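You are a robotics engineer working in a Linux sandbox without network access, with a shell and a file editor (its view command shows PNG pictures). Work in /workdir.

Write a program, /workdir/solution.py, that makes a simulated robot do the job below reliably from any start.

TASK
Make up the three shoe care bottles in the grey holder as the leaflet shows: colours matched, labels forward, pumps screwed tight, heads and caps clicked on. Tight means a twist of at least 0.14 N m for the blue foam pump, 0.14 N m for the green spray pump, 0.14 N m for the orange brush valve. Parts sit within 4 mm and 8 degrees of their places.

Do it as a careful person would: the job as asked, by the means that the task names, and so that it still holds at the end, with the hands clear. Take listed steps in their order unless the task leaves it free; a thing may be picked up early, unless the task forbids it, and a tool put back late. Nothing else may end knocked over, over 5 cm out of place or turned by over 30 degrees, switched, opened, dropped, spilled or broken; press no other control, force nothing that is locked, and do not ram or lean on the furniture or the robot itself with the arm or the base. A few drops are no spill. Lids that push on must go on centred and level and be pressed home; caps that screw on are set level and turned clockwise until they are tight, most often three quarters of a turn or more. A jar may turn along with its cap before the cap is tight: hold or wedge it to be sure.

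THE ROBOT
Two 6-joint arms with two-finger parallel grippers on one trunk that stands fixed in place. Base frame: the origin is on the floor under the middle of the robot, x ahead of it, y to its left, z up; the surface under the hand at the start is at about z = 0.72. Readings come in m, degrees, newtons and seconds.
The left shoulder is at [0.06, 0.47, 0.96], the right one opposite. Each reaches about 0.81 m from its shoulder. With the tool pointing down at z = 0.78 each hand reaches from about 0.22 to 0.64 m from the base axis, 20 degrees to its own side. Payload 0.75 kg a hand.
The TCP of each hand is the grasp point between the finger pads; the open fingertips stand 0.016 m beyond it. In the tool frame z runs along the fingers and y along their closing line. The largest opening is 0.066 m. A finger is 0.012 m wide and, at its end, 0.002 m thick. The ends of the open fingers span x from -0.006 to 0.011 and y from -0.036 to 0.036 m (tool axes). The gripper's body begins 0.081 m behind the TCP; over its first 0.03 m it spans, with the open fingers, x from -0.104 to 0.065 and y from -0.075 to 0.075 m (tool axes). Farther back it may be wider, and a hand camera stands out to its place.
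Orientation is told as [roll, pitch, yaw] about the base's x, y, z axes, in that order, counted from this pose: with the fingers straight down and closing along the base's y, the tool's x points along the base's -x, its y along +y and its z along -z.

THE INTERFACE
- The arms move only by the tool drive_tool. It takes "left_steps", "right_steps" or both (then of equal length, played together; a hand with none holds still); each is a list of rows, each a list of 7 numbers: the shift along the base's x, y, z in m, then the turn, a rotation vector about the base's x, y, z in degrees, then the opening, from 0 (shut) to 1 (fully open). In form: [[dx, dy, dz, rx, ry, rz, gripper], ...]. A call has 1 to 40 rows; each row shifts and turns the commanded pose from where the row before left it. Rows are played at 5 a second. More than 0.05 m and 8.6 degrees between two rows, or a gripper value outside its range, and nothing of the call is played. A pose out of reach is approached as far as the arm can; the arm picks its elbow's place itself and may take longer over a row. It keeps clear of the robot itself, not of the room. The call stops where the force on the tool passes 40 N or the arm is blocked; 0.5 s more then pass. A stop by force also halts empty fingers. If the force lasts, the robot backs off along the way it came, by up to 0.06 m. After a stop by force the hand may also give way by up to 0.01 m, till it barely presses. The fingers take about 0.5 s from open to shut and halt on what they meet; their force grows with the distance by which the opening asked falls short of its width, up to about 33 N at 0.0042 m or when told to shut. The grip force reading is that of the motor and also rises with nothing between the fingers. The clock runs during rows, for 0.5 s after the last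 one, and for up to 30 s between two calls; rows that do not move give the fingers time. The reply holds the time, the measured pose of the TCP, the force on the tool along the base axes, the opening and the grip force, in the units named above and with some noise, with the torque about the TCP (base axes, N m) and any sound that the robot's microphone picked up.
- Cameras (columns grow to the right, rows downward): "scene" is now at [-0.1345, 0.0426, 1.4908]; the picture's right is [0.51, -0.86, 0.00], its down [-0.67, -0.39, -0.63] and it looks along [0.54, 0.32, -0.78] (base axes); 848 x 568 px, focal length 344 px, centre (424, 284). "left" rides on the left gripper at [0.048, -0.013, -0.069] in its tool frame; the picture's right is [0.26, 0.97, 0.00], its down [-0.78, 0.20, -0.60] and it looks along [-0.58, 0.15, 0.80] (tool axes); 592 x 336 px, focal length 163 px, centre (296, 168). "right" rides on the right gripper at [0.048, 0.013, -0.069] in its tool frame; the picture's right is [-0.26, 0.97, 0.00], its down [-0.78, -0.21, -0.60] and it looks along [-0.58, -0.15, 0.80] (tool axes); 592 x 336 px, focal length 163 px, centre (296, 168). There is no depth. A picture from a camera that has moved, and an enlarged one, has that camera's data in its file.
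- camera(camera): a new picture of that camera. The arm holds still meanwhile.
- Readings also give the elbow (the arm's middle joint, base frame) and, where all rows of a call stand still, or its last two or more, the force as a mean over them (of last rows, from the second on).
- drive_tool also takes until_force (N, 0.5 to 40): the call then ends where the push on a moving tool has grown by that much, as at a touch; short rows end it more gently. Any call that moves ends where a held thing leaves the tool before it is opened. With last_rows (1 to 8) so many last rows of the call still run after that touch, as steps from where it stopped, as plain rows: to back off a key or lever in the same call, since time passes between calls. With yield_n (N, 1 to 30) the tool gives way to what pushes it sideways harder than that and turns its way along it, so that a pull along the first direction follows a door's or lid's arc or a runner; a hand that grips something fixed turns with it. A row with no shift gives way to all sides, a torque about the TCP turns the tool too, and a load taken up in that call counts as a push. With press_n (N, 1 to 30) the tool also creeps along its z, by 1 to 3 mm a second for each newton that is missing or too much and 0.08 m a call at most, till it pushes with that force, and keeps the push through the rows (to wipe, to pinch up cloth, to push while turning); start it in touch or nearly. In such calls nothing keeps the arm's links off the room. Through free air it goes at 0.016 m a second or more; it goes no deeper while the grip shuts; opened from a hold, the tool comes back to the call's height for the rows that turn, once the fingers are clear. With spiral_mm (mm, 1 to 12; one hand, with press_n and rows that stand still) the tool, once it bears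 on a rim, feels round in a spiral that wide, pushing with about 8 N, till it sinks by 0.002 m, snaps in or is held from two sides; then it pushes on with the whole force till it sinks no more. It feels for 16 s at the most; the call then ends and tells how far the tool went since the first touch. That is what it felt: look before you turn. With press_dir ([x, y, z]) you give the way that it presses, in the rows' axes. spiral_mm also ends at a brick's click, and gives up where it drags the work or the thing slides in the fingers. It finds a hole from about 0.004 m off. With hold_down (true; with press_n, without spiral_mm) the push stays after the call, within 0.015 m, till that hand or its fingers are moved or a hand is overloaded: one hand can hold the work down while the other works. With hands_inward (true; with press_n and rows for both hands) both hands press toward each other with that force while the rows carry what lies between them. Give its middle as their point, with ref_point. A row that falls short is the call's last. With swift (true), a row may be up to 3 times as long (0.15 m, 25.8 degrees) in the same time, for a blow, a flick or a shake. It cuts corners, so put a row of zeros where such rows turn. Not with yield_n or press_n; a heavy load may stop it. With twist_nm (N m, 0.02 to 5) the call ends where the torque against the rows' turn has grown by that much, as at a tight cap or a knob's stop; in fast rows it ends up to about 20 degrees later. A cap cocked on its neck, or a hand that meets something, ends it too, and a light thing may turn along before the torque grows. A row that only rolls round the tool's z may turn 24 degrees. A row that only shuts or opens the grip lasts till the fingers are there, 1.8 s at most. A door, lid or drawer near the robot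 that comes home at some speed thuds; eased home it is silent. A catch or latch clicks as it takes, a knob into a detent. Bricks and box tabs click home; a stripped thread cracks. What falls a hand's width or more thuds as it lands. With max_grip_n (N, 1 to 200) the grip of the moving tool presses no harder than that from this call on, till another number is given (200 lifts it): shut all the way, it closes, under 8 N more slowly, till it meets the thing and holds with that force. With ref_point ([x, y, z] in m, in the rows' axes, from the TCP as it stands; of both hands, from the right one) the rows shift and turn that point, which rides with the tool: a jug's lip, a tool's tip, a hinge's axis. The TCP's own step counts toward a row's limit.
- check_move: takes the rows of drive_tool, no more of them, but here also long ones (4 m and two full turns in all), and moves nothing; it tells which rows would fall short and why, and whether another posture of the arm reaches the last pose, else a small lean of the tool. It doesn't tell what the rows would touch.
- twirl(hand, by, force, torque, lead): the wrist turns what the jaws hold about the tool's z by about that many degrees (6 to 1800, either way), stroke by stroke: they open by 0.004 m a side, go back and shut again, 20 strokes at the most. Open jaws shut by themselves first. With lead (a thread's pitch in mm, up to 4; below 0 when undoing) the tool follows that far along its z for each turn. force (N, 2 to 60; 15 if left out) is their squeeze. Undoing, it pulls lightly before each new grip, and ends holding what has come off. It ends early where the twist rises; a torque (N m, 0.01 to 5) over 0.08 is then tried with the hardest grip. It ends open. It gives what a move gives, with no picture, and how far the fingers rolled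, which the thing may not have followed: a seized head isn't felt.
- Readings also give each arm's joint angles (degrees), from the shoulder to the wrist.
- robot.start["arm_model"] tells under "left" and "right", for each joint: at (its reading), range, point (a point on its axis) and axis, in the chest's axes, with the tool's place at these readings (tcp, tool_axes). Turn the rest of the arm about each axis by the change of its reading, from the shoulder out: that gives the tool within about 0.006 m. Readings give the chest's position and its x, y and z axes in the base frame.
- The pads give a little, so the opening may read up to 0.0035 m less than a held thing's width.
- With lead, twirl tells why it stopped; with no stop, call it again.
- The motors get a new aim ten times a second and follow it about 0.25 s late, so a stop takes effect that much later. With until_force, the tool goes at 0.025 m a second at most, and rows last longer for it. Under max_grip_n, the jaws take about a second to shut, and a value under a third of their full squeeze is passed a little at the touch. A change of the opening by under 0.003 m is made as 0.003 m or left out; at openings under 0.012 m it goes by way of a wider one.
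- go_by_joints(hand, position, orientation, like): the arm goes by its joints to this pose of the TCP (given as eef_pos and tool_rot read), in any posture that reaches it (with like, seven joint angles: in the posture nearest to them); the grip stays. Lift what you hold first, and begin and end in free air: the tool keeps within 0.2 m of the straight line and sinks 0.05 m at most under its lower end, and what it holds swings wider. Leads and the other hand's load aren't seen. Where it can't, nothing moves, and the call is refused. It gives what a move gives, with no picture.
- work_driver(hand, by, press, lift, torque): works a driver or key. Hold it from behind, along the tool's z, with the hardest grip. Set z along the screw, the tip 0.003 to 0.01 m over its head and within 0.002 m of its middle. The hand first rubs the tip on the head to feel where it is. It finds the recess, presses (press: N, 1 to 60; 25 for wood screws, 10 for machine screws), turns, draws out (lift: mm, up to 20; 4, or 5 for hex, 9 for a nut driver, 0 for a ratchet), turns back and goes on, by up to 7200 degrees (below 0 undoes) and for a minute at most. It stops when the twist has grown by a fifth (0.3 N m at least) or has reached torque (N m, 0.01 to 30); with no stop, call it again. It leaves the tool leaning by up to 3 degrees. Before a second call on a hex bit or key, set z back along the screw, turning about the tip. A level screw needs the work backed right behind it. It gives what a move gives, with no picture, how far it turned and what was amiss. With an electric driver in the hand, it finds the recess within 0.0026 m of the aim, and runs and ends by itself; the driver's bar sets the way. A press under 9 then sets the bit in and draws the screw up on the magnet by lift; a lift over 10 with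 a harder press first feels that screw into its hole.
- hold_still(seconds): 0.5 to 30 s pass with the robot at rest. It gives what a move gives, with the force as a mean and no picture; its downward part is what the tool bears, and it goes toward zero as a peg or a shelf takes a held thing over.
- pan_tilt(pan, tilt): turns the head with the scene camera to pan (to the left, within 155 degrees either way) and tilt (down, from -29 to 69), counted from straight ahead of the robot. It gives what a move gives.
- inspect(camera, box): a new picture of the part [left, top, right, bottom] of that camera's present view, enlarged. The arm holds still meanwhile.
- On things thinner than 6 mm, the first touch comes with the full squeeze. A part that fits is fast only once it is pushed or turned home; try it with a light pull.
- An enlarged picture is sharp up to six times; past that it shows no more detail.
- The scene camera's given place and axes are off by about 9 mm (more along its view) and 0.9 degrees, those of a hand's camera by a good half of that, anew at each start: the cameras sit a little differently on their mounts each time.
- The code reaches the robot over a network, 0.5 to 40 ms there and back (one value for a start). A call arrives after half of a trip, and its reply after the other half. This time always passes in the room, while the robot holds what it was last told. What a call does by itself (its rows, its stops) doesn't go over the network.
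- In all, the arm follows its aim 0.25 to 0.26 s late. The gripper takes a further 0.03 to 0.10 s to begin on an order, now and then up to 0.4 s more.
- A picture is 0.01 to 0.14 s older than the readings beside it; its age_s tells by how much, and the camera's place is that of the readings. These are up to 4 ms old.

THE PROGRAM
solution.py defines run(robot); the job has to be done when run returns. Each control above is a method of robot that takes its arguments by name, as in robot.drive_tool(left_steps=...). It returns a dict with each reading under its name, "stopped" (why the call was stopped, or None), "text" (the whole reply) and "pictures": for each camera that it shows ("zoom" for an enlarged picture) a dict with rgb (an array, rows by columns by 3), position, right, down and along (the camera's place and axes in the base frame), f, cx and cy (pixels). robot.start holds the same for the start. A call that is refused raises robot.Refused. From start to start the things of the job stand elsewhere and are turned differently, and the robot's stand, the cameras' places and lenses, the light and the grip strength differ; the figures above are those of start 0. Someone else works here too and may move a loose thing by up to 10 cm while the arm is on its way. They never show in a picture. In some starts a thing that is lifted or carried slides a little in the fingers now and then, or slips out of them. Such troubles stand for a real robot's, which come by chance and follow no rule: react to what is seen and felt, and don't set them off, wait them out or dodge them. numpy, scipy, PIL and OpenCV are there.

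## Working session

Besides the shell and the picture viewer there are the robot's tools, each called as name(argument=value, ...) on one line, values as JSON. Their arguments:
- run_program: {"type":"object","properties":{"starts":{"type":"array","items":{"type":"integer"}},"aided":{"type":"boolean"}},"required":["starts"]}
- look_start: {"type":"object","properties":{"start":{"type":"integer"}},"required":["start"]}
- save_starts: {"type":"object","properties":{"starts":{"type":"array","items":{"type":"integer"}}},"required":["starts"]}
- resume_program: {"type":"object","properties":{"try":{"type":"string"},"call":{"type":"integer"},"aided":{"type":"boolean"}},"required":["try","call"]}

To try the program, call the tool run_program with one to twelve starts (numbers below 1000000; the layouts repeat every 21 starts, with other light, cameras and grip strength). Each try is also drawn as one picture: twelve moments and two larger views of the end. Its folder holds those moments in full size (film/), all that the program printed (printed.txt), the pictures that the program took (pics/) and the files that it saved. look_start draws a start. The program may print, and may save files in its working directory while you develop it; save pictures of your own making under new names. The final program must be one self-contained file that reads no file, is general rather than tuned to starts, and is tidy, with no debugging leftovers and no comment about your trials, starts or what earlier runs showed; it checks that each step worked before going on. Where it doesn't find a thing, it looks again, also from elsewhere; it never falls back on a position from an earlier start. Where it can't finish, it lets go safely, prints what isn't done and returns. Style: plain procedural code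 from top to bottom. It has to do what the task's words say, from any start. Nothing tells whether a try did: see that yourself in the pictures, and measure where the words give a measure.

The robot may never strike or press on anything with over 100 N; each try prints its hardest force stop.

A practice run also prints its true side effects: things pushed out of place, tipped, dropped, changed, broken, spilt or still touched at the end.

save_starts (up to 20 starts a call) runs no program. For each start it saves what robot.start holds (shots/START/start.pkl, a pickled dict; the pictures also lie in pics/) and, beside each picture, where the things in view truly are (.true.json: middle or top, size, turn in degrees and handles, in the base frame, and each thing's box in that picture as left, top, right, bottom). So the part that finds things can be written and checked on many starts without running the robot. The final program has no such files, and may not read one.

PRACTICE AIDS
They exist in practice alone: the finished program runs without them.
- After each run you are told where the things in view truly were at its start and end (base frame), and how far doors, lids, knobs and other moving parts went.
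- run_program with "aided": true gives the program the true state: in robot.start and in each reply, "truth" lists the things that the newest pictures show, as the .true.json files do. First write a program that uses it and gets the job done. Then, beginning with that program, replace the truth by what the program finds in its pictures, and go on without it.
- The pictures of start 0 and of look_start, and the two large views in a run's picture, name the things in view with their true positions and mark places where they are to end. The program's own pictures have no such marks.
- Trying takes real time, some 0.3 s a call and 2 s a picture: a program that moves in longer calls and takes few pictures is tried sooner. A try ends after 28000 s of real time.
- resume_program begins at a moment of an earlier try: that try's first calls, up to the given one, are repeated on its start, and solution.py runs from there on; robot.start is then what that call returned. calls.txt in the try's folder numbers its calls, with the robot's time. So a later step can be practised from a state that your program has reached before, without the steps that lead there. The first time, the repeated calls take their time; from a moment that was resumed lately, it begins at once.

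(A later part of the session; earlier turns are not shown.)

View /tmp/a.png

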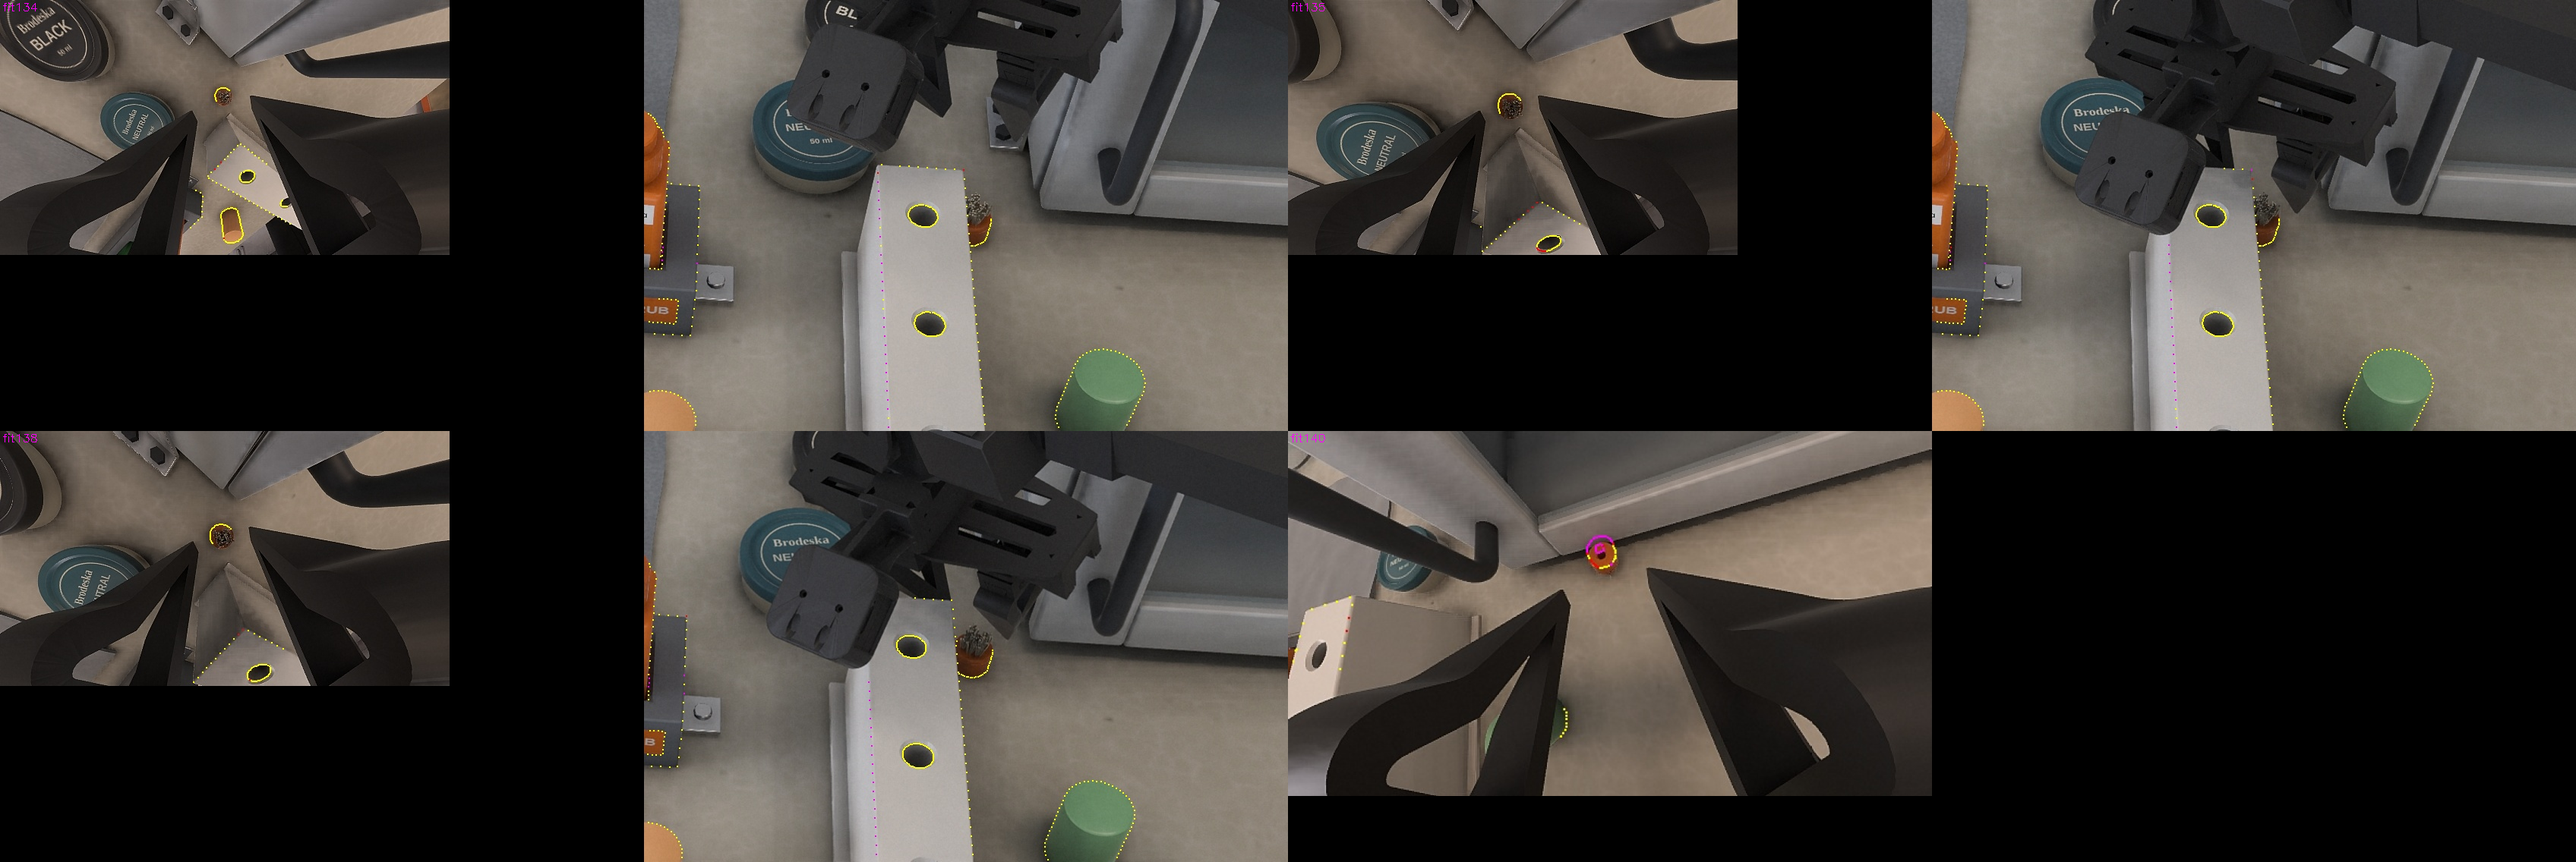

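```bash
cd /workdir; sed -n 1,330p src/f_plan.py
```

```text
# ---------------------------------------------------------------- clearance

PAD = np.array([3.2, 0, 12]) * MM
FAR = 20 * MM
GAP = 3.5 * MM
BACK_OFF = 0.065

# The robot keeps its hands from behind and below this edge, a little off its own deck.
DECK_FRONT, DECK_TOP = 0.19, 0.835

# What else stands at the bench, in the holder's axes (mm): cloth, tray, tin, tub, the dryer with its
# handle and plug, and the things along the walls.
BENCH = [((54, -104, 0), (300, 152, 3.5)), ((-160, 276, 0), (34, 474, 23)), ((152, -250, 0), (232, -170, 27)),
         ((105, 190, 0), (280, 315, 64)), ((55, -800, 10), (420, -303, 330)), ((85, -800, 320), (420, -290, 600)),
         ((22, -334, 57), (55, -321, 71)), ((22, -334, 189), (55, -321, 203)), ((108, -303, 0), (160, -282, 45)),
         ((55, 345, 0), (240, 490, 45)), ((260, -290, 0), (500, 520, 240)), ((-200, 490, 0), (500, 800, 110))]
BENCH_DRUMS = [(102, -180, (0, 26, 38)), (22, -327.3, (57, 203, 6.5))]


def bench(holder):
    bodies = [thing("bench", pose=holder.pose, solids=[block(low, high)]) for low, high in BENCH]
    return bodies + [thing("bench", pose=holder.pose @ frame((x * MM, y * MM, 0)), solids=[drum(*size)])
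                     for x, y, size in BENCH_DRUMS]


def skin(solids, spacing):
    """Points spread over the faces of some solids, and twice as closely along their edges."""
    points = []
    for piece in solids:
        hull = ConvexHull(piece.points)
        for triangle, normal, others in zip(piece.points[hull.simplices], hull.equations[:, :3], hull.neighbors):
            count = int(4 * np.linalg.norm(np.ptp(triangle, axis=0)) / spacing) + 1
            shares = np.array([(i, j, count - i - j) for i in range(count + 1) for j in range(count + 1 - i)])
            on_edge = np.any((shares == 0) & (hull.equations[others, :3] @ normal < 0.9), axis=1)
            points.append(np.c_[shares / count @ triangle, np.where(np.any(shares == count, axis=1), 0, 2 - on_edge)])
    points = np.vstack(points)
    points = points[np.argsort(points[:, 3], kind="stable")]
    cells = np.round(points[:, :3] / spacing * np.where(points[:, 3:] < 2, 2, 1))
    return points[np.unique(np.c_[cells, points[:, 3] < 2], axis=0, return_index=True)[1], :3]


def hand_skin(side):
    """Points on a shut hand, how each moves as it opens, and the margin that each is to keep."""
    end, knuckle, *rest = hand_shape(side, 0)[2:]
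    finger = np.vstack([end.points, skin([end], 7 * MM), skin([knuckle], 11 * MM)])
    rest = np.vstack([skin(rest[:3], 15 * MM), skin(rest[3:4], 11 * MM), skin(rest[4:], 25 * MM)])
    points = np.vstack([finger, finger * (1, -1, 1), rest])
    slide = np.outer(np.repeat([0.5, -0.5, 0], [len(finger), len(finger), len(rest)]), (0, 1, 0))
    outermost = np.unique(np.vstack([piece.points for piece in hand_shape(side, 0.045)]), axis=0)
    return Record(points=points, slide=slide, outermost=outermost, margins=np.interp(points[:, 2], (-0.15, -0.07, 0.016), (4 * MM, 2.5 * MM, 0.3 * MM)))


def obstacles(cell, *but):
    return [body for body in placed(cell) + cell.bench if body not in but]


def clearance(points, bodies, margins=0.0, floor=TABLE_Z):
    """For each set of points, how far it keeps from the table and the bodies, up to FAR."""
    flat = points.reshape(-1, 3)
    least = flat[:, 2] - floor
    reach = FAR + np.max(margins)
    if len(flat):
        columns = flat.T.copy()
        low, high = columns.min(1), columns.max(1)
    for body in bodies if len(flat) else []:
        extent = carry(body.pose, hull_points(body))
        start, end = extent.min(0) - reach, extent.max(0) + reach
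        if np.any(start > high) or np.any(end < low):
            continue
        near = np.flatnonzero((columns[2] < end[2]) & (columns[1] > start[1]) & (columns[1] < end[1]))
        near = near[(columns[0, near] > start[0]) & (columns[0, near] < end[0])]
        local = carry(inverse(body.pose), flat[near])
        for piece in body.solids:
            least[near] = np.minimum(least[near], (piece.planes[:, :3] @ local.T + piece.planes[:, 3:]).max(0))
    return np.minimum((least.reshape(points.shape[:-1]) - margins).min(-1), FAR)


def hand_clearance(arm, tools, openings, bodies, floor=TABLE_Z, caution=1.0):
    openings, hand = np.broadcast_to(openings, len(tools)), arm.skin
    return np.concatenate([clearance(carry(tools[k:k + 100], hand.points + openings[k:k + 100, None, None] * hand.slide),
                                     bodies, caution * hand.margins, floor) for k in range(0, len(tools) or 1, 100)])


def snag(part, shifts, bodies):
    """How far the shifts would drive a part into the bodies, beyond what it touches already."""
    points = carry(part.pose, part.skin)
    depths = np.zeros(len(shifts))
    for body in bodies:
        rooms = clearance(points + np.vstack([np.zeros(3), shifts])[:, None], [body], floor=0)
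        depths = np.maximum(depths, min(rooms[0], 0) - rooms[1:])
    return depths


def posture_room(arm, q):
    """How far the joints are from their stops, the hand's cameras from the forearm, and the hand from the deck (as an angle)."""
    chain = links(arm, q)
    cameras = carry(chain.tool, np.array([(-111, 0, -130), (-74, 0, -145), (66, 0, -95)]) * MM) - chain.places[..., 3:4, :]
    outermost = carry(chain.tool, arm.skin.outermost)
    off_deck = np.maximum(outermost[..., 0] - DECK_FRONT, outermost[..., 2] - DECK_TOP).min(-1)
    return np.minimum.reduce([joint_room(q), angle_between(cameras, -chain.axes[..., 3:4, :]).min(-1) - 22 * DEG, off_deck * DEG / (2 * MM)])


# ---------------------------------------------------------------- choosing grips
# A hold is the tool's pose in a part's own axes. A part that cannot go straight to its seat is
# put down at a free spot on the table and taken afresh from there.

SEAT_HEIGHT = dict(bottle=5.7 * MM, pump=89 * MM, head=28.3 * MM, cap=18.3 * MM)
PARENT = dict(pump="bottle", head="pump", cap="pump")
RISE = dict(bottle=0.05, pump=0.09, head=0.03, cap=0.045)
RELAY_COST = 2.5

# The angles from upright at which a part may be put down, the best first.
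SET_DOWN_TILTS = dict(bottle=[0], pump=[90, 70, 110, 45, 135], head=[0, 90, 25, 115, 180], cap=[0, 90, 20, 115, 180])

# Where the pads may take a part: height on its axis and width (mm), cost, and whether it can be fitted so.
GRIP_PLACES = dict(bottle=[(56, 42, 0, True), (72, 42, 0.6, True)],
                   pump=[(9.5, 35.2, 0, True), (-10, 12.8, 1.5, False), (-32, 4.4, 3, False)],
                   head=[(9, 20.6, 0, True)], cap=[(26, 34.4, 0, True)])

# Where it may be pinched in a tight place: range of heights and width (mm), the angle by which the
# closing line is turned towards the axis, how much more or less that may be, and the room (mm) forfeited.
PINCH_PLACES = dict(bottle=[(92, 98, 23.4, 0, 3, 0)], head=[(5, 15, 20.6, 0, 25, 0)], cap=[(14, 36, 34.4, 0, 25, 0)],
                    pump=[(3, 15, 35.2, 0, 15, 0), (-12, -5, 12.8, 0, 15, 0.5), (-48, -25, 4.4, 0, 15, 1),
                          (-57, -48, 4.4, 0, 15, 2.5), (13, 13, 26, 90, 10, 1.2), (31, 37, 6, 0, 15, 1.5)])


def part_named(cell, kind, colour):
    return next(part for part in cell.parts if (part.kind, part.colour) == (kind, colour))


def parent_of(cell, part):
    return part_named(cell, PARENT[part.kind], part.colour) if part.kind in PARENT else cell.holder


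def seat_of(cell, part, above=0.0):
    """Where a part is to end, or a height above that."""
    parent = parent_of(cell, part)
    base = parent.pose if parent.fitted or parent is cell.holder else seat_of(cell, parent)
    across = 0.075 * (1 - COLOURS.index(part.colour)) if part.kind == "bottle" else 0
    return base @ frame((0, across, SEAT_HEIGHT[part.kind] + above))


def fixtures(cell):
    return [body for body in obstacles(cell) if body.fitted or not body.colour]


def stacks_to_come(cell, part):
    """Stand-ins for what will be in the holder by the time that this part is fitted."""
    kinds = KINDS[:KINDS.index(part.kind) + 1]
    return [Record(pose=seat_of(cell, other), solids=other.solids) for other in cell.parts
            if other.kind in kinds and other is not part and not other.fitted]


def grips_of(part, arm):
    """The usual holds on a part, by grip and by the headings round it that are alike."""
    faces, turns = (range(0, 360, 90), [0]) if part.kind == "bottle" else ([0], range(0, 360, 15))
    rows = [(height * MM, width * MM, cost + 0.8 * (lean < 0), fits, lean * DEG, face * DEG)
            for height, width, cost, fits in GRIP_PLACES[part.kind] for lean in range(-140, 141, 10) for face in faces]
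    height, width, cost, fits, lean, face = map(np.array, zip(*rows))
    holds = tool_pose(np.outer(height, UP)[:, None], face[:, None] + np.array(turns) * DEG, lean[:, None]) @ frame(-PAD)
    keep = hand_clearance(arm, holds[:, 0], width + 2 * GAP, [thing(part.kind, part.colour, frame())], -1) > 1.5 * MM
    return Record(holds=holds[keep], width=width[keep], cost=cost[keep], fits=fits[keep])


def gripped(part, in_hand):
    """A part's pose in the hand, once the closing fingers have centred it and turned it square."""
    axis, height = in_hand[:3, 2], carry(inverse(in_hand), PAD)[2]
    lengthwise = abs(axis[1]) > 0.7
    centre = carry(in_hand, UP * (13 * MM if lengthwise else height))
    square = swing(axis, axis * ((0, 1, 0) if lengthwise else (1, 0, 1)))
    if part.kind == "bottle" and height < 87 * MM:
        face = square @ in_hand[:3, np.abs(in_hand[1, :2]).argmin()]
        square = swing(face, face * (1, 0, 1)) @ square
    return motion(np.r_[0, -centre[1], 0, turn_vector(square)], centre) @ in_hand


def hold_costs(arm, grips, pose, rise, bodies=None, wanted=True):
    """What it costs to come in, take a part at this pose and lift it (or the reverse), by grip and heading.

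    Without bodies only the arm's reach counts.
    """
    tools = pose @ grips.holds
    q = joints_to_reach(arm, np.stack([tools, tools @ frame((0, 0, -BACK_OFF)), shifted(tools, rise * UP)]))
    room = np.where(np.abs(q - q[0]).max((0, -1)) < 40 * DEG, posture_room(arm, q).min(0), -1)
    slope = np.abs(tools[..., 2, 1])
    costs = 1.5 * np.exp(-room.clip(0) / (6 * DEG)) + 0.8 * (1 + tools[..., 2, 2]) + 3 * slope ** 2 + grips.cost[:, None]
    alive = np.nonzero((room > 2.5 * DEG) & (tools[..., 2, 2] < 0.1) & (slope < 0.75) & np.reshape(wanted, (-1, 1)))
    least = np.full(len(alive[0]), FAR)
    for back, lift in ((0, 0), (1, 0), (0.25, 0), (0.6, 0), (0, 0.3), (0, 1)) if bodies is not None else ():
        moved = shifted(tools[alive] @ frame((0, 0, -back * BACK_OFF)), lift * rise * UP)
        openings = grips.width[alive[0]] + (0 if lift else 2 * GAP)
        least = np.minimum(least, hand_clearance(arm, moved, openings, bodies, TABLE_Z - 1.5 * MM) - 3 * MM * back)
        alive, least = tuple(index[least > 0] for index in alive), least[least > 0]
    result = np.full(costs.shape, np.inf)
    result[alive] = costs[alive] + 2.5 * np.exp(-least / (2.5 * MM))
    return result


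def lift_for(part, bodies):
    """How far a part has to be lifted to come free; 0 if something is over it."""
    heights = np.arange(1, 11) * 0.01
    free = (clearance(carry(part.pose, part.skin) + np.outer(heights, UP)[:, None], bodies) > 0) & (heights > 0.035)
    count = free.argmax() + 1 if free.any() else 4
    return heights[count - 1] if snag(part, np.outer(heights[:count], UP), bodies).max() < 3 * MM else 0


def pick_costs(cell, part, bodies):
    """The costs of the usual holds on a part where it lies; holds like those that failed cost more."""
    lift = lift_for(part, bodies)
    costs = np.array([hold_costs(arm, part.grips, part.pose, lift, bodies, lift > 0) for arm in cell.arms])
    return costs + 2.0 * likeness(part.pose @ part.grips.holds, part.failed)


def likeness(tools, others):
    """For each tool pose, roughly how many of the others are like it."""
    return sum(np.exp(-np.sum(((tools - other)[..., :3, :] * (3, 3, 3, 70)) ** 2, axis=(-1, -2))) for other in others)


def best_hold(cell, grips, start, end, pose):
    """The plan with the cheapest arm and grip that serve at both ends, given the hold costs there."""
    total = start.min(2) + end.min(2)
    arm, grip = np.unravel_index(total.argmin(), total.shape)
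    return Record(cost=total[arm, grip], arm=cell.arms[arm], hold=grips.holds[grip, start[arm, grip].argmin()],
                  width=grips.width[grip], way=-UP, lift=None, final=False,
                  pose=pose, tool=pose @ grips.holds[grip, end[arm, grip].argmin()])


def free_spots(cell, part, bodies, tilt):
    """Poses on the open table in which a part could be put down, by spot and turn, and a cost for each."""
    spots = carry(cell.holder.pose, np.mgrid[-0.175:0:0.025, -0.46:0.25:0.025, 0:1].reshape(3, -1).T)
    axes = about(2, np.arange(0, 360, 30 if tilt % 180 else 15 if part.kind == "bottle" else 360) * DEG) @ about(1, tilt * DEG)
    centre = part.solids[0].middle
    poses = frame(spots[:, None] + ((centre - hull_points(part)) @ axes[0, 2]).max() * UP - axes @ centre, axes)
    disc = np.vstack([ring(z, share, 16) for z in (0.004, 0.017) for share in (1, 0.5)])
    inner, outer = (clearance(spots[:, None] + disc * (radius, radius, 1), bodies, floor=0)[:, None] for radius in (0.027, 0.04))
    tail = carry(poses, np.outer((0.6, 1), UP) * hull_points(part)[:, 2].min())
    tail[..., 2] = TABLE_Z + 0.0175
    clear = (inner > 4 * MM) & (clearance(tail, bodies, floor=0) > 12 * MM)
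    return poses, np.where(clear, 1 - outer / FAR, np.inf)


def plan_relay(cell, part, grips, start, end, bodies, best):
    """A plan, if there is a better one than the best so far, that takes a part to a free spot.

    start has the costs of the grips where the part lies, end those of its usual grips at its seat.
    """
    for rank, tilt in enumerate(SET_DOWN_TILTS[part.kind]):
        if best.cost > 20 or not rank:
            poses, costs = free_spots(cell, part, bodies, tilt)
            best = best_spot(cell, part, grips, start, end, bodies, best, poses, costs + 1.5 * rank)
    return best


def best_spot(cell, part, grips, start, end, bodies, best, poses, costs):
    """Tries the most promising of some set-down poses, and returns the better of their plans and the best so far."""
    spots = poses[:, 0, :3, 3]
    distances = np.array([np.linalg.norm(spots[:, :2] - arm.shoulder[:2], axis=1) for arm in cell.arms])
    strain = (np.maximum(distances - 0.48, 0) / 0.1) ** 2 + (np.maximum(0.27 - distances, 0) / 0.04) ** 2
    merit = costs.min(1) + 0.5 * np.linalg.norm(spots - core(part), axis=1)
    merit += sum((strain + np.minimum(each.min((1, 2)), 50)[:, None]).min(0) for each in (start, end))
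    options = []
    for _ in range(6):
        spot = merit.argmin()
        merit[np.linalg.norm(spots - spots[spot], axis=1) < 0.06] = np.inf
        options += [(poses[spot, k], costs[spot, k]) for k in np.flatnonzero(np.isfinite(costs[spot]))]

    def by_way_of(pose, cost, around):
        stages = (grips, pose, start), (part.grips, at_rest(part, pose), end)
        down, up = (np.array([hold_costs(arm, these, there, 0.04, around, np.isfinite(each).any(1))
                              for arm, each in zip(cell.arms, other_end)]) for these, there, other_end in stages)
        plan = best_hold(cell, grips, start, down, pose)
        plan.cost += cost + RELAY_COST + min(best_hold(cell, part.grips, up, end, pose).cost, 20)
        return plan

    bounds = [by_way_of(*option, None).cost for option in options]
    for tried, k in enumerate(np.argsort(bounds)[:24]):
        if bounds[k] + 0.7 < best.cost and (tried < 8 or best.cost > 20):
            best = min(best, by_way_of(*options[k], bodies), key=lambda plan: plan.cost)
    return best


def seat_costs(cell, part, bodies):
    seat = seat_of(cell, part)
    costs = np.array([hold_costs(arm, part.grips, seat, RISE[part.kind], bodies, part.grips.fits) for arm in cell.arms])
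    return costs + 2.0 * likeness(seat @ part.grips.holds, part.failed)


def plan_move(cell, part, bodies, due, keep_clear):
    """How to take a part by a usual grip, to its seat if it is due and else to a free spot."""
    start, best = pick_costs(cell, part, bodies), Record(cost=np.inf)
    if not np.isfinite(start).any():
        return best
    to_come = stacks_to_come(cell, part)
    end = seat_costs(cell, part, bodies if due else fixtures(cell) + to_come)
    if due:
        best = best_hold(cell, part.grips, start, end, seat_of(cell, part))
        best.final = True
        if best.cost < RELAY_COST + start.min() + end.min() + 1.5 or not np.isfinite(end).any():
            return best
    return plan_relay(cell, part, part.grips, start, end, obstacles(cell, part) + to_come + keep_clear, best)


def pinches(place, genes):
    """The holds, openings and ways out that rows of numbers from 0 to 1 stand for, and a toll for odd ones."""
    low, high, width, across, most_skew, forfeit = place
    spread = 2 * genes.T - 1
    height, skew, lean = low + genes[:, 0] * (high - low), spread[1] * most_skew, spread[2] * (45 if across else 180)
    pads = PAD + np.c_[2.7 * spread[3], 0 * skew, 2.3 * spread[4]] * MM
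    holds = frame(np.outer(height * MM, UP), about(2, spread[5] * 2 * np.pi) @ about(0, (across + skew) * DEG))
    holds = holds @ tool_pose(12.5 * MM * UP * bool(across), np.pi * (spread[9] > 0), lean * DEG) @ frame(-pads)
    ways = unit(np.c_[spread[6], 0.4 * spread[7], -np.ones(len(genes))])
    toll = forfeit + 0.6 * spread[1] ** 2 + 0.25 * (spread[3] ** 2 + spread[4] ** 2) + 0.2 * (spread[6] ** 2 + spread[7] ** 2)
    return holds, (width / np.cos(skew * DEG) + 3 + 12 * genes[:, 8]) * MM, ways, toll * MM


def pinch_merits(arm, part, place, genes, bodies, to_beat):
    """How much room each pinch has on its way in and out, less its tolls."""
    holds, openings, ways, toll = pinches(place, genes)
    tools = part.pose @ holds
    outs = np.einsum("nij,nj->ni", tools[:, :3, :3], ways)
    q = joints_to_reach(arm, np.stack([tools, shifted(tools, outs * BACK_OFF)]))
    reach = np.where(np.abs(q[1] - q[0]).max(1) < 40 * DEG, posture_room(arm, q).min(0), -1)
    room = np.where((reach > 1.5 * DEG) & (outs[:, 2] > 0.2) & (tools[:, 2, 2] < 0.1), 7 * MM, -1.0)
    toll = toll + 2 * MM * np.exp(-reach.clip(0) / (2 * DEG)) + 1.5 * MM * likeness(tools, part.failed)
    for back in (0, 0.065, 0.015, 0.03, 0.006, 0.046):
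        k = np.flatnonzero(room - toll > to_beat)
        moved = shifted(tools[k], outs[k] * back)
        room[k] = np.minimum(room[k], hand_clearance(arm, moved, openings[k], bodies, TABLE_Z - 3 * MM, 0.15) - 0.03 * back)
```

```bash
cd /workdir; sed -n 330,602p src/f_plan.py
```

```text
        room[k] = np.minimum(room[k], hand_clearance(arm, moved, openings[k], bodies, TABLE_Z - 3 * MM, 0.15) - 0.03 * back)
        if back < 0.04:
            room[k] = np.minimum(room[k], 2 * hand_clearance(arm, moved, openings[k], [part], 0, 0) - 2 * MM)
    k = np.flatnonzero(room - toll > to_beat)
    depths = snag(part, np.vstack([outs[k] * back for back in (0.015, 0.035, 0.065)]), bodies).reshape(3, -1).max(0)
    return room - toll - np.bincount(k, 2 * np.maximum(depths - 0.7 * MM, 0), len(room))


def best_pinch(cell, part, bodies):
    """Breeds pinches, for each arm and each place on a part, and returns the one with the most room."""
    best = Record(merit=-1.0)
    near = [body for body in bodies if np.linalg.norm(np.clip(core(part), *np.percentile(
        carry(body.pose, hull_points(body)), (0, 100), axis=0)) - core(part)) < 0.3]
    for place, arm in itertools.product(PINCH_PLACES[part.kind], cell.arms):
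        if best.merit > (6 - place[5]) * MM:
            continue
        genes = cell.random.uniform(size=(5000, 10))
        merits = pinch_merits(arm, part, place, genes, near, -0.02)
        for scale in 0.24 * 0.86 ** np.arange(18):
            order = np.argsort(-merits)[:25]
            if merits[order[0]] < max(best.merit, -0.004) - 0.08 * scale:
                break
            young = np.repeat(genes[order], 12, axis=0)
            young = np.clip(young + cell.random.normal(size=young.shape) * scale * (1, 1, 0.17, 1, 1, 0.13, 1, 1, 1, 0.3), 0, 1)
            genes = np.vstack([genes[order], young])
            merits = np.r_[merits[order], pinch_merits(arm, part, place, young, near, max(merits[order[-1]], -0.02))]
        if merits.max() > best.merit:
            holds, _, ways, _ = pinches(place, genes[merits.argmax(), None])
            best = Record(merit=merits.max(), arm=arm, hold=holds[0], way=ways[0], width=place[2] * MM)
    return best


def holds_like(part, in_hand):
    """The holds that are the same to a part as the one in which it is held."""
    return frame(axes=about(2, np.arange(0, 360, 360 if part.kind == "bottle" else 15) * DEG)) @ inverse(in_hand)


def plan_set_down(cell, part, arm, in_hand, width, keep_clear=()):
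    """How to take a part, held like this, to a free spot."""
    holds = holds_like(part, in_hand)
    grips = Record(holds=holds[None], width=np.array([width]), cost=np.zeros(1))
    start = np.array([np.full((1, len(holds)), 0 if each is arm else np.inf) for each in cell.arms])
    to_come = stacks_to_come(cell, part)
    end = seat_costs(cell, part, fixtures(cell) + to_come)
    return plan_relay(cell, part, grips, start, end, obstacles(cell, part) + to_come + list(keep_clear), Record(cost=np.inf))


def plan_any_spot(cell, arm):
    """How to take the load to any free spot that the hand can reach, however hard it may be to take from there."""
    part, bodies = arm.load, obstacles(cell, arm.load)
    for tilt in SET_DOWN_TILTS[part.kind]:
        poses, costs = (each.reshape(-1, *each.shape[2:]) for each in free_spots(cell, part, bodies, tilt))
        order = np.argsort(costs)[:np.isfinite(costs).sum()]
        for some in np.split(order, np.arange(150, len(order), 150)) if len(order) else []:
            tools = poses[some, None] @ holds_like(part, arm.in_hand)
            totals = hold_costs(arm, Record(holds=tools, width=np.full(len(some), arm.width), cost=costs[some]), frame(), 0.03, bodies)
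            spot, hold = np.unravel_index(totals.argmin(), totals.shape)
            if np.isfinite(totals[spot, hold]):
                return Record(arm=arm, pose=poses[some[spot]], tool=tools[spot, hold])
    raise Trouble(f"there is no place for the {part.name}")


def plan_pinch(cell, part, pinch, keep_clear):
    """How to draw a part out of a tight place by a pinch, and take it to a free spot."""
    plan = plan_set_down(cell, part, pinch.arm, gripped(part, inverse(pinch.hold)), pinch.width, keep_clear)
    plan.hold, plan.way, plan.lift = pinch.hold, pinch.way, (part.pose @ pinch.hold)[:3, :3] @ pinch.way * BACK_OFF
    return plan


def swept_hands(part, plan):
    """The hand at the places where a plan needs room, as bodies."""
    solids = hand_shape(plan.arm.side, plan.width + 2 * GAP, 4)
    tools = [part.pose @ plan.hold @ frame(plan.way * back) for back in (0, 0.03, BACK_OFF)]
    tools += [plan.tool @ frame((0, 0, -back)) for back in (0, 0.03, BACK_OFF)] if getattr(plan, "final", False) else []
    lifted = [Record(pose=shifted(part.pose, height * UP), solids=part.solids) for height in (0.01, 0.025)]
    return [Record(pose=tool, solids=solids) for tool in tools] + lifted


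def plan_for(cell, part, due, waiting=(), keep_clear=()):
    """The next move towards taking a part, as a plan: its own, or that of a loose part in its way. None if there is none."""
    bodies, fixed, keep_clear = obstacles(cell, part), fixtures(cell), list(keep_clear)
    plan = plan_move(cell, part, bodies, due, keep_clear)
    plan.part = part
    if plan.cost < 12:
        return plan

    def clear_for(wish):
        swept = swept_hands(part, wish)
        rooms = {other: clearance(carry(other.pose, other.skin)[None], swept, floor=0)[0]
                 for other in bodies if other not in fixed and other not in waiting}
        for other in sorted(rooms, key=rooms.get) if len(waiting) < 2 else []:
            move = rooms[other] < 2 * MM and plan_for(cell, other, False, [*waiting, part], keep_clear + swept)
            if move:
                return move

    wish = plan_move(cell, part, fixed, due, keep_clear)
    move = wish.cost < min(plan.cost - 2, 20) and clear_for(wish)
    if move or plan.cost < 20:
        return move or plan
    pinch, wish = best_pinch(cell, part, bodies), None
    if pinch.merit < 4 * MM:
        wish = best_pinch(cell, part, fixed)
        move = wish.merit > pinch.merit + 1 * MM and clear_for(wish)
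    log("PINCH", part.name, round(pinch.merit / MM, 1), wish and round(wish.merit / MM, 1))  #DBG
    if not move and pinch.merit > -(3 + min(part.troubles, 4)) * MM:
        plan = min(plan, plan_pinch(cell, part, pinch, keep_clear), key=lambda each: each.cost)
        plan.part = part
    return move or (plan if np.isfinite(plan.cost) else None)


def plan_press(cell, part):
    """How to take hold of a head or a cap that rests on its seat, to press it on."""
    costs = seat_costs(cell, part, obstacles(cell, part))
    plan = best_hold(cell, part.grips, costs, costs, part.pose)
    if not np.isfinite(plan.cost):
        raise Trouble("there is no way to take the " + part.name)
    plan.part = part
    return plan


def hemmed_in(cell, part):
    """Whether a part lies over the holder, or would be hard to take once the holder fills."""
    to_come = stacks_to_come(cell, part)
    room = clearance(carry(part.pose, part.skin)[None], to_come, 0.1, 0)[0] + 0.1
    if room < 8 * MM or room > 0.11:
        return room < 8 * MM
    now, later = (pick_costs(cell, part, fixtures(cell) + more).min() for more in ([], to_come))
    return later > now + 1.5 or (later > 4 and room < 0.07)


def next_move(cell):
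    """The part to move next and its plan, if any: parts that the bottles would hem in first, then the leaflet's steps in order."""
    loose = [part for part in cell.parts if not part.fitted]
    due = [part for part in loose if part.kind == loose[0].kind]
    early = [part for part in loose if part not in due and part.troubles < 4 and hemmed_in(cell, part)]
    for part in early + sorted(due, key=lambda part: part.troubles):
        plan = plan_for(cell, part, part in due)
        if plan:
            return plan.part, plan
    return min(due, key=lambda part: part.troubles), None


# ---------------------------------------------------------------- choosing paths

def raised(arm, q, angle):
    """The joints with the hand lifted from the shoulder, and still pointing the same way."""
    tool, stiff = links(arm, q).tool, q - angle * (np.arange(6) == 1)
    lifted = joints_for(arm, frame(links(arm, stiff).places[3] + tool[:3, 2] * HAND_LENGTH, tool[:3, :3]))
    return np.clip(lifted, JOINT_LOW, JOINT_HIGH) if np.abs(lifted - q).max() < 50 * DEG else stiff


def tucked(arm, q):
    """The joints with the hand drawn in and up, where it has room to turn."""
    return np.r_[q[0], rest_joints(arm)[1:3], q[3:]]


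def efforts(nodes):
    """How long the joints take from each node to the next."""
    return np.abs(np.diff(nodes, axis=0) * (1, 1.4, 1, 0.45, 0.6, 0.3)).max(1) + 1e-6


def through(arm, nodes, fine):
    """Joint angles along straight lines through the nodes: close enough to check, or spaced as rows."""
    nodes = np.array(nodes)
    marks = np.r_[0, np.cumsum(efforts(nodes))]
    pace = (2.4 if arm.load is not None else 3.4) * DEG
    shares = np.linspace(0, 1, int(marks[-1] / DEG) + 2) if fine else eased(int(marks[-1] / pace) + 3)
    path = np.array([np.interp(shares * marks[-1], marks, joint) for joint in nodes.T]).T
    if arm.load is not None and arm.load.kind == "bottle" and arm.load.pose[2, 2] > 0.9:
        path[:-1] = keep_upright(arm, path[:-1])
    return path


def keep_upright(arm, path):
    """The path with the hand turned about the wrist so that its load stands plumb."""
    tools = true_tool(arm, path)
    tilts = Rotation.from_rotvec(np.cross((tools @ arm.in_hand)[:, :3, 2], UP)).as_matrix()
    return joints_to_reach(arm, frame(carry(tools, (0, 0, -HAND_LENGTH)), tilts @ tools[:, :3, :3]) @ frame((0, 0, HAND_LENGTH)))


def path_rooms(arm, path, opening, bodies):
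    """The clearance of hand, load and forearm at each point of a path, and how far the hand has come there."""
    chain, tools = links(arm, path + arm.state[ZEROS]), true_tool(arm, path)
    forearm = np.linspace(chain.places[:, 2], chain.places[:, 3], 8, axis=1)
    rooms = np.minimum(hand_clearance(arm, tools, opening, bodies), clearance(forearm, bodies, 0.04))
    if arm.load is not None:
        rooms = np.minimum(rooms, clearance(carry(tools @ arm.in_hand, arm.load.skin), bodies))
    steps = np.linalg.norm(np.diff(tools[:, :3, 3], axis=0), axis=1) + 0.1 * np.abs(np.diff(path, axis=0)).max(1)
    return rooms, np.r_[0, np.cumsum(steps)]


def ways_out(arm, q, opening, bodies):
    """Short lists of nodes that lead from q into the open, the roomiest first."""
    tool, ways = links(arm, q).tool, []
    sideways = about(2, np.arange(8) * np.pi / 4)[:, :, 0]
    for direction in [-tool[:3, 2], UP, *sideways, *unit(sideways + UP)]:
        for length in (0.03, 0.08):
            node = joints_for(arm, shifted(tool, direction * length))
            if np.abs(node - q).max() < 40 * DEG and posture_room(arm, node) > 0:
                rooms, gone = path_rooms(arm, through(arm, [q, node], True), opening, bodies)
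                ways.append((rooms[-1] + 3 * min(rooms.min() - rooms[0], 0) + 0.002 * direction[2], node))
    ways.sort(key=lambda way: -way[0])
    return [[node, raised(arm, node, angle * DEG)] for _, node in ways[:3] for angle in (8, 22)]


def route_merit(arm, nodes, opening, bodies):
    """0 if the way through the nodes keeps well clear of the bodies, and the less the tighter it is."""
    path, fine = (through(arm, nodes, each) for each in (False, True))
    posture = posture_room(arm, fine)
    if np.abs(np.diff(np.vstack([arm.q, path]), axis=0)).max() > 25 * DEG or posture.min() < min(posture[0], posture[-1], 0) - DEG:
        return -np.inf
    rooms, gone = path_rooms(arm, fine, opening, bodies)
    wanted = np.minimum(0.9 * FAR, np.minimum(rooms[0] + 0.15 * gone, rooms[-1] + 0.15 * (gone[-1] - gone))) - 1 * MM
    return 0.0 if np.all(rooms >= wanted) else (rooms - np.minimum(wanted, 3 * MM)).min() + 0.05 * (rooms - wanted).min() - 20 * MM


def exposure(cell, arm, nodes):
    """How long and how high a way carries the load, and how far from the middle of the open table."""
    shares = np.linspace(0.1, 0.9, 5)[:, None, None]
    tools = true_tool(arm, nodes[:-1] + shares * np.diff(nodes, axis=0))
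    places = carry(inverse(cell.holder.pose) @ tools @ arm.in_hand, arm.load.solids[0].middle)
    harm = np.maximum(places[..., 2], 0.07) + 0.4 * np.abs(places[..., 0] + 0.09) + 3 * np.maximum(-0.14 - places[..., 0], 0)
    return harm.mean(0) @ efforts(nodes)


def safer_way(cell, arm, nodes, opening, bodies):
    """Shifts the nodes of a way bit by bit so that a fall of the load would do less harm, keeping it as clear."""
    merit, longest = route_merit(arm, nodes, opening, bodies), efforts(nodes).argmax()
    nodes = np.insert(nodes, longest + 1, nodes[longest:longest + 2].mean(0), axis=0)
    least, checks = exposure(cell, arm, nodes), 0
    for _ in range(300):
        k, trial = cell.random.integers(1, len(nodes) - 1), nodes.copy()
        drawn = np.array([1, 4, 1]) * cell.random.exponential(size=3) ** 2
        near = drawn @ nodes[k - 1:k + 2] / drawn.sum()
        trial[k] = joints_for(arm, shifted(links(arm, near).tool, cell.random.normal(size=3) * 0.02))
        if checks < 50 and np.abs(trial[k] - near).max() < 15 * DEG and exposure(cell, arm, trial) < 0.985 * least:
            checks += 1
            if route_merit(arm, trial, opening, bodies) > merit - 0.05 * MM:
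                nodes, least = trial, exposure(cell, arm, trial)
    return nodes


def plan_path(cell, arm, goal, opening, persist=True):
    """A clear path of joint angles to the goal, which keeps a held bottle upright. None if there is none."""
    other = other_arm(cell, arm)
    bodies = obstacles(cell, arm.load) + [hand_body(other, 20)] + limb_bodies(other)
    angles = (19, 30) if any(part.pose is None for part in cell.parts) else (0, 5, 11, 19, 30)
    pairs = sorted(itertools.product(angles, repeat=2), key=lambda pair: max(pair) + sum(pair))

    def routes():
        for first, last in pairs:
            yield [raised(arm, arm.q, first * DEG), raised(arm, goal, last * DEG)]
        if persist:
            outs, ins = ([[raised(arm, q, 15 * DEG)]] + ways_out(arm, q, opening, bodies) for q in (arm.q, goal))
            yield from (out + back[::-1] for out in outs for back in ins)
            yield from ([*out, tucked(arm, out[-1]), tucked(arm, back[-1]), *back[::-1]] for out in outs for back in ins)
            yield from ([*out, rest_joints(arm), *back[::-1]] for out in outs for back in ins)

    best, best_merit = None, -22 * MM if persist else -1 * MM
    for route in routes():
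        nodes = np.array([arm.q, *route, goal])
        merit = route_merit(arm, nodes, opening, bodies)
        if merit > best_merit:
            best, best_merit = nodes, merit
        if merit == 0:
            break
    if best is not None and arm.load is not None and angles[0] == 0:
        best = safer_way(cell, arm, best, opening, bodies)
    return None if best is None else through(arm, best, False)


def rest_joints(arm):
    return joints_for(arm, tool_pose((0.28, 0.5 * arm.side, 1.03)))
```

```bash
cd /workdir; cat src/g_move.py; cat src/a_base.py | head -40
```

```text
# ---------------------------------------------------------------- getting about and surveying

def travel(cell, arm, goal, opening=None, alone=True):
    """Takes an arm to joint angles by a clear path; alone, it first sends the other arm out of its way."""
    if alone and np.abs(other_arm(cell, arm).q - rest_joints(other_arm(cell, arm))).max() > 6 * DEG:
        retire(cell, other_arm(cell, arm))
    opening = arm.opening if opening is None else opening
    for _ in range(3):
        miss = twist_between(links(arm, arm.q).tool, links(arm, goal).tool)
        if np.linalg.norm(miss[:3]) < 12 * MM and np.linalg.norm(miss[3:]) < 4 * DEG and opening == arm.opening:
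            return
        path = plan_path(cell, arm, goal, arm.width if arm.load is not None else opening)
        if path is None:
            raise Trouble("no clear path")
        arm.opening = opening
        stopped = follow(cell, arm, path)
        if stopped and stopped != FELL_SHORT:
            raise Trouble(stopped)
    raise Trouble(FELL_SHORT)


def retire(cell, arm):
    travel(cell, arm, rest_joints(arm), alone=False)


def bench_views(cell):
    """Enlarged views from the head of all the places where parts may be."""
    return [take_view(cell, None, carry(cell.holder.pose, corners((x, y, 0.035), (0.11, 0.16, 0.035))))
            for x in (-0.14, 0.06) for y in (0.26, -0.02, -0.3)]


def viewpoint(cell, points, normals):
    """The arm and joint angles, well above everything, from which a hand's camera sees most of the points."""
    options, bodies = [], obstacles(cell)
    for arm in cell.arms:
        draw, count = cell.random.uniform, 3000
        places = points[cell.random.integers(len(points), size=count)] * (1, 1, 0) + draw((-0.2, -0.2, 0.87), (0.15, 0.2, 0.95), (count, 3))
        tools = tool_pose(places, draw(-np.pi, np.pi, count), draw(0, 50 * DEG, count), draw(-np.pi, np.pi, count))
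        q = joints_to_reach(arm, tools)
        cameras = tools @ true_mount(arm)
        local = carry(inverse(cameras), points)
        sights = cameras[:, None, :3, 3] - points
        framed = np.all(np.abs(local[..., :2]) * arm.lens.f < 0.42 * arm.lens.size * local[..., 2:], axis=-1)
        worth = framed * np.clip(np.sum(sights * normals, -1) / np.sum(sights ** 2, -1) - 1, 0, 1.5)
        toll = 0.03 * np.abs(q - arm.q).max(1) + 0.1 * (np.abs(arm.q - rest_joints(arm)).max() < 6 * DEG)
        order = np.argsort(-worth.sum(1) * (1 - toll) * (posture_room(arm, q) > 6 * DEG))[:60]
        order = order[(posture_room(arm, q[order]) > 6 * DEG) & (hand_clearance(arm, tools[order], FULL_OPENING, bodies, 0.825) > 0.9 * FAR)]
        for k in order[:20]:
            lens = Record(**{**vars(arm.lens), "pose": cameras[k], "screens": [finger_body(tools[k], FULL_OPENING)]})
            options.append((worth[k] @ clear_sight(lens, points, bodies) * (1 - toll[k]), arm, q[k]))
    if not options:
        raise Trouble("no place to look from")
    return max(options, key=lambda option: option[0])[1:]


def look_from_above(cell, points, normals):
    """Views of the points from a hand, brought to a good place for it."""
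    arm, goal = viewpoint(cell, points, normals)
    travel(cell, arm, goal, FULL_OPENING)
    views = [take_view(cell, arm)]
    seen = clear_sight(views[0], points, obstacles(cell))
    if seen.any():
        views.append(take_view(cell, arm, np.vstack([corners(point, 0.03) for point in points[seen]])))
    return views if refine(cell, views) else []


def calibrate_arm(cell, arm):
    """Measures where the hand and its camera truly are, from views of the bench."""
    y = arm.side * np.clip(arm.side * cell.holder.pose[1, 3] + 0.12, 0.1, 0.4)
    poses = [tool_pose((0.33, y, 0.97), -0.3 * arm.side, 0.1), tool_pose((0.38, y - 0.06 * arm.side, 0.93), -0.9 * arm.side, 0.4),
             tool_pose((0.3, y, 0.93), 0.3 * arm.side, 0.2), tool_pose((0.36, y + 0.08 * arm.side, 0.95), -0.6 * arm.side, 0.3)]
    arm.state, arm.spread = np.zeros(30), np.diag(CALIBRATION_SIGMA ** 2 + 1e-14)
    views, mounted, fitted = [make_view(cell.robot.start["pictures"][arm.name]), take_view(cell, arm)], False, 0
    for pose in poses:
        travel(cell, arm, joints_to_reach(arm, pose), FULL_OPENING)
        views.append(take_view(cell, arm))
        if not mounted:
            mounted = calibrate_mount(arm, views)
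            views[-1].pose = arm.tool @ true_mount(arm)
        fitted += mounted and refine(cell, views[-1:])
        if fitted == 2:
            return
    raise Trouble(f"the {arm.name} hand's camera could not be calibrated")


def search_for(cell, parts, views):
    """Looks for the parts in the views, then with the hands wherever the table has not been seen."""
    table = carry(cell.holder.pose, np.mgrid[-0.21:0.14:0.02, -0.44:0.28:0.02, 0.012:1].reshape(3, -1).T)
    table = table[clearance(table[:, None], [cell.holder, cell.rack] + cell.bench, floor=0) > 5 * MM]
    unseen = table
    for attempt in range(12):
        for part in parts:
            if part.pose is None:
                seats = [seat_of(cell, part, above * MM) for above in (0, 4, 8)] if part.handled else []
                find(cell, part, views, part.handled or cell.upset or attempt > 5, seats)
        if all(part.pose is not None for part in parts):
            return
        for view in views:
            unseen = unseen[~clear_sight(view, unseen, obstacles(cell)) | (np.linalg.norm(unseen - view.pose[:3, 3], axis=1) > (0.35 if view.arm else 2))]
        unseen = unseen if len(unseen) > 2 else table
        views = look_from_above(cell, unseen, UP)
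    raise Trouble("not found: " + ", ".join(part.name for part in parts if part.pose is None))


def read_labels(cell, views):
    """Turns each bottle's pose so that its -x face is the labelled one, looking round them as needed."""
    counts = {bottle: np.zeros((4, 2)) for bottle in cell.parts if bottle.kind == "bottle" and not bottle.oriented}
    for _ in range(8):
        points, normals = [], []
        for bottle in list(counts):
            counts[bottle] += sum(label_evidence(bottle, view, obstacles(cell, bottle)) for view in views)
            seen, white = counts[bottle].T
            labelled, bare = (white >= 6) & (white > 0.6 * seen), (seen >= 10) & (white < 0.15 * seen)
            log("label", bottle.name, counts[bottle].astype(int).tolist())  #DBG
            if labelled.sum() == 1 or bare.sum() == 3:
                face = labelled.argmax() if labelled.sum() == 1 else bare.argmin()
                bottle.pose, bottle.oriented = bottle.pose @ frame(axes=about(2, face * np.pi / 2)), True
                del counts[bottle]
                continue
            for face in bottle.pose @ frame(axes=about(2, np.flatnonzero(~bare | bare.all()) * np.pi / 2)):
                points += list(carry(face, np.array([(-22, -8, 25), (-22, 8, 25), (-22, 0, 70)]) * MM))
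                normals += [-face[:3, 0]] * 3
        if not counts:
            return
        views = look_from_above(cell, np.array(points), np.array(normals))
    raise Trouble("the labels could not be made out")


def read_ends(cell, part, views):
    """Turns the pose of a head or a cap so that its foot is the open end, looking at the ends as needed."""
    evidence = sum(end_evidence(part, view, obstacles(cell, part)) for view in views)
    for _ in range(3):
        if abs(evidence) < 0.9:
            rings, normals = end_faces(part)
            views = look_from_above(cell, rings.mean((1, 2)), normals)
            evidence += sum(end_evidence(part, view, obstacles(cell, part)) for view in views if part.share > 0.5)
    log("ENDS", part.name, round(evidence, 2), part.pose[:3, 2])  #DBG
    if evidence < -0.5:
        turned = motion(np.r_[0, 0, 0, np.pi * part.pose[:3, 0]], core(part)) @ part.pose
        part.pose = at_rest(part, turned) if flat_on_table(part) else turned
    part.oriented = abs(evidence) >= 0.9


def survey(cell):
    """Finds the holder and the parts in plain sight, and calibrates the cameras and arms against them."""
    for arm in cell.arms:
        goal = rest_joints(arm)
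        follow(cell, arm, arm.q + np.outer(eased(int(np.abs(goal - arm.q).max() / (3.5 * DEG)) + 3), goal - arm.q))
    for pan in (6, 18, -8):
        cell.robot.pan_tilt(pan=pan, tilt=52)
        picture = cell.robot.camera(camera="scene")["pictures"]["scene"]
        cell.lens = lens_of(picture)
        if find_holder(cell, view_from(cell, None, picture)):
            views = bench_views(cell)
            if calibrate_scene(cell, views):
                break
    else:
        raise Trouble("the holder was not found")
    cell.bench = bench(cell.holder) + [cell.deck]
    for part in sorted(cell.parts, key=lambda part: ("bottle", "cap", "pump", "head").index(part.kind)):
        find(cell, part, views)
    refine(cell, views)
    for arm in cell.arms[::-1]:
        calibrate_arm(cell, arm)
    cell.deck.pose = motion(np.mean([arm.state[BASE] for arm in cell.arms], axis=0), BASE_PIVOT)
    cell.surveyed = True


def make_cell(robot):
    robot = Spy(robot)  #DBG
    arms = [make_arm(robot.start, "left", 1), make_arm(robot.start, "right", -1)]
    parts = [thing(kind, colour) for kind in KINDS for colour in COLOURS]
    for arm in arms:
        arm.skin = hand_skin(arm.side)
    for part in parts:
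        part.grips, part.skin = grips_of(part, arms[0]), skin(part.solids, 5 * MM)
        part.failed, part.troubles, part.proud = [], 0, 0.0
        part.oriented = part.kind != "bottle"
        part.handled = part.seated = part.fastened = False
    deck = thing("deck", pose=frame(), solids=[block((-100, -620, 500), (172, 620, 826))])
    cell = Record(robot=robot, arms=arms, holder=thing("holder"), rack=thing("rack"), deck=deck, bench=[], parts=parts,
                  surveyed=False, snapped=False, upset=False, random=np.random.default_rng(0))
    cell.holder.walls = [block((x - 7, -115, 0), (x + 7, 115, 39)) for x in (-29, 29)]
    cell.holder.walls += [block((-36, low, 0), (36, high, 39)) for low, high in ((-115, -97), (-53, -22), (22, 53), (97, 115))]
    take_readings(cell, robot.start)
    return cell
"""Makes up the three shoe care bottles in the grey holder, in the leaflet's order."""
import itertools

import cv2
import numpy as np
from scipy.spatial import ConvexHull
from scipy.spatial.transform import Rotation

MM = 0.001
DEG = np.pi / 180
UP = np.array([0.0, 0.0, 1.0])
TABLE_Z = 0.72
COLOURS = ("blue", "green", "orange")
KINDS = ("bottle", "pump", "head", "cap")


class Record:
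    """A plain set of named fields."""

    def __init__(self, **fields):
        vars(self).update(fields)


class Trouble(Exception):
    """A step did not work."""


# ---------------------------------------------------------------- poses

def unit(v):
    return v / np.maximum(np.linalg.norm(v, axis=-1, keepdims=True), 1e-12)


def turn(vector):
    """Rotation matrix of a rotation vector."""
    return cv2.Rodrigues(np.asarray(vector, float))[0]


def turn_vector(matrix):
    return Rotation.from_matrix(matrix).as_rotvec()
```

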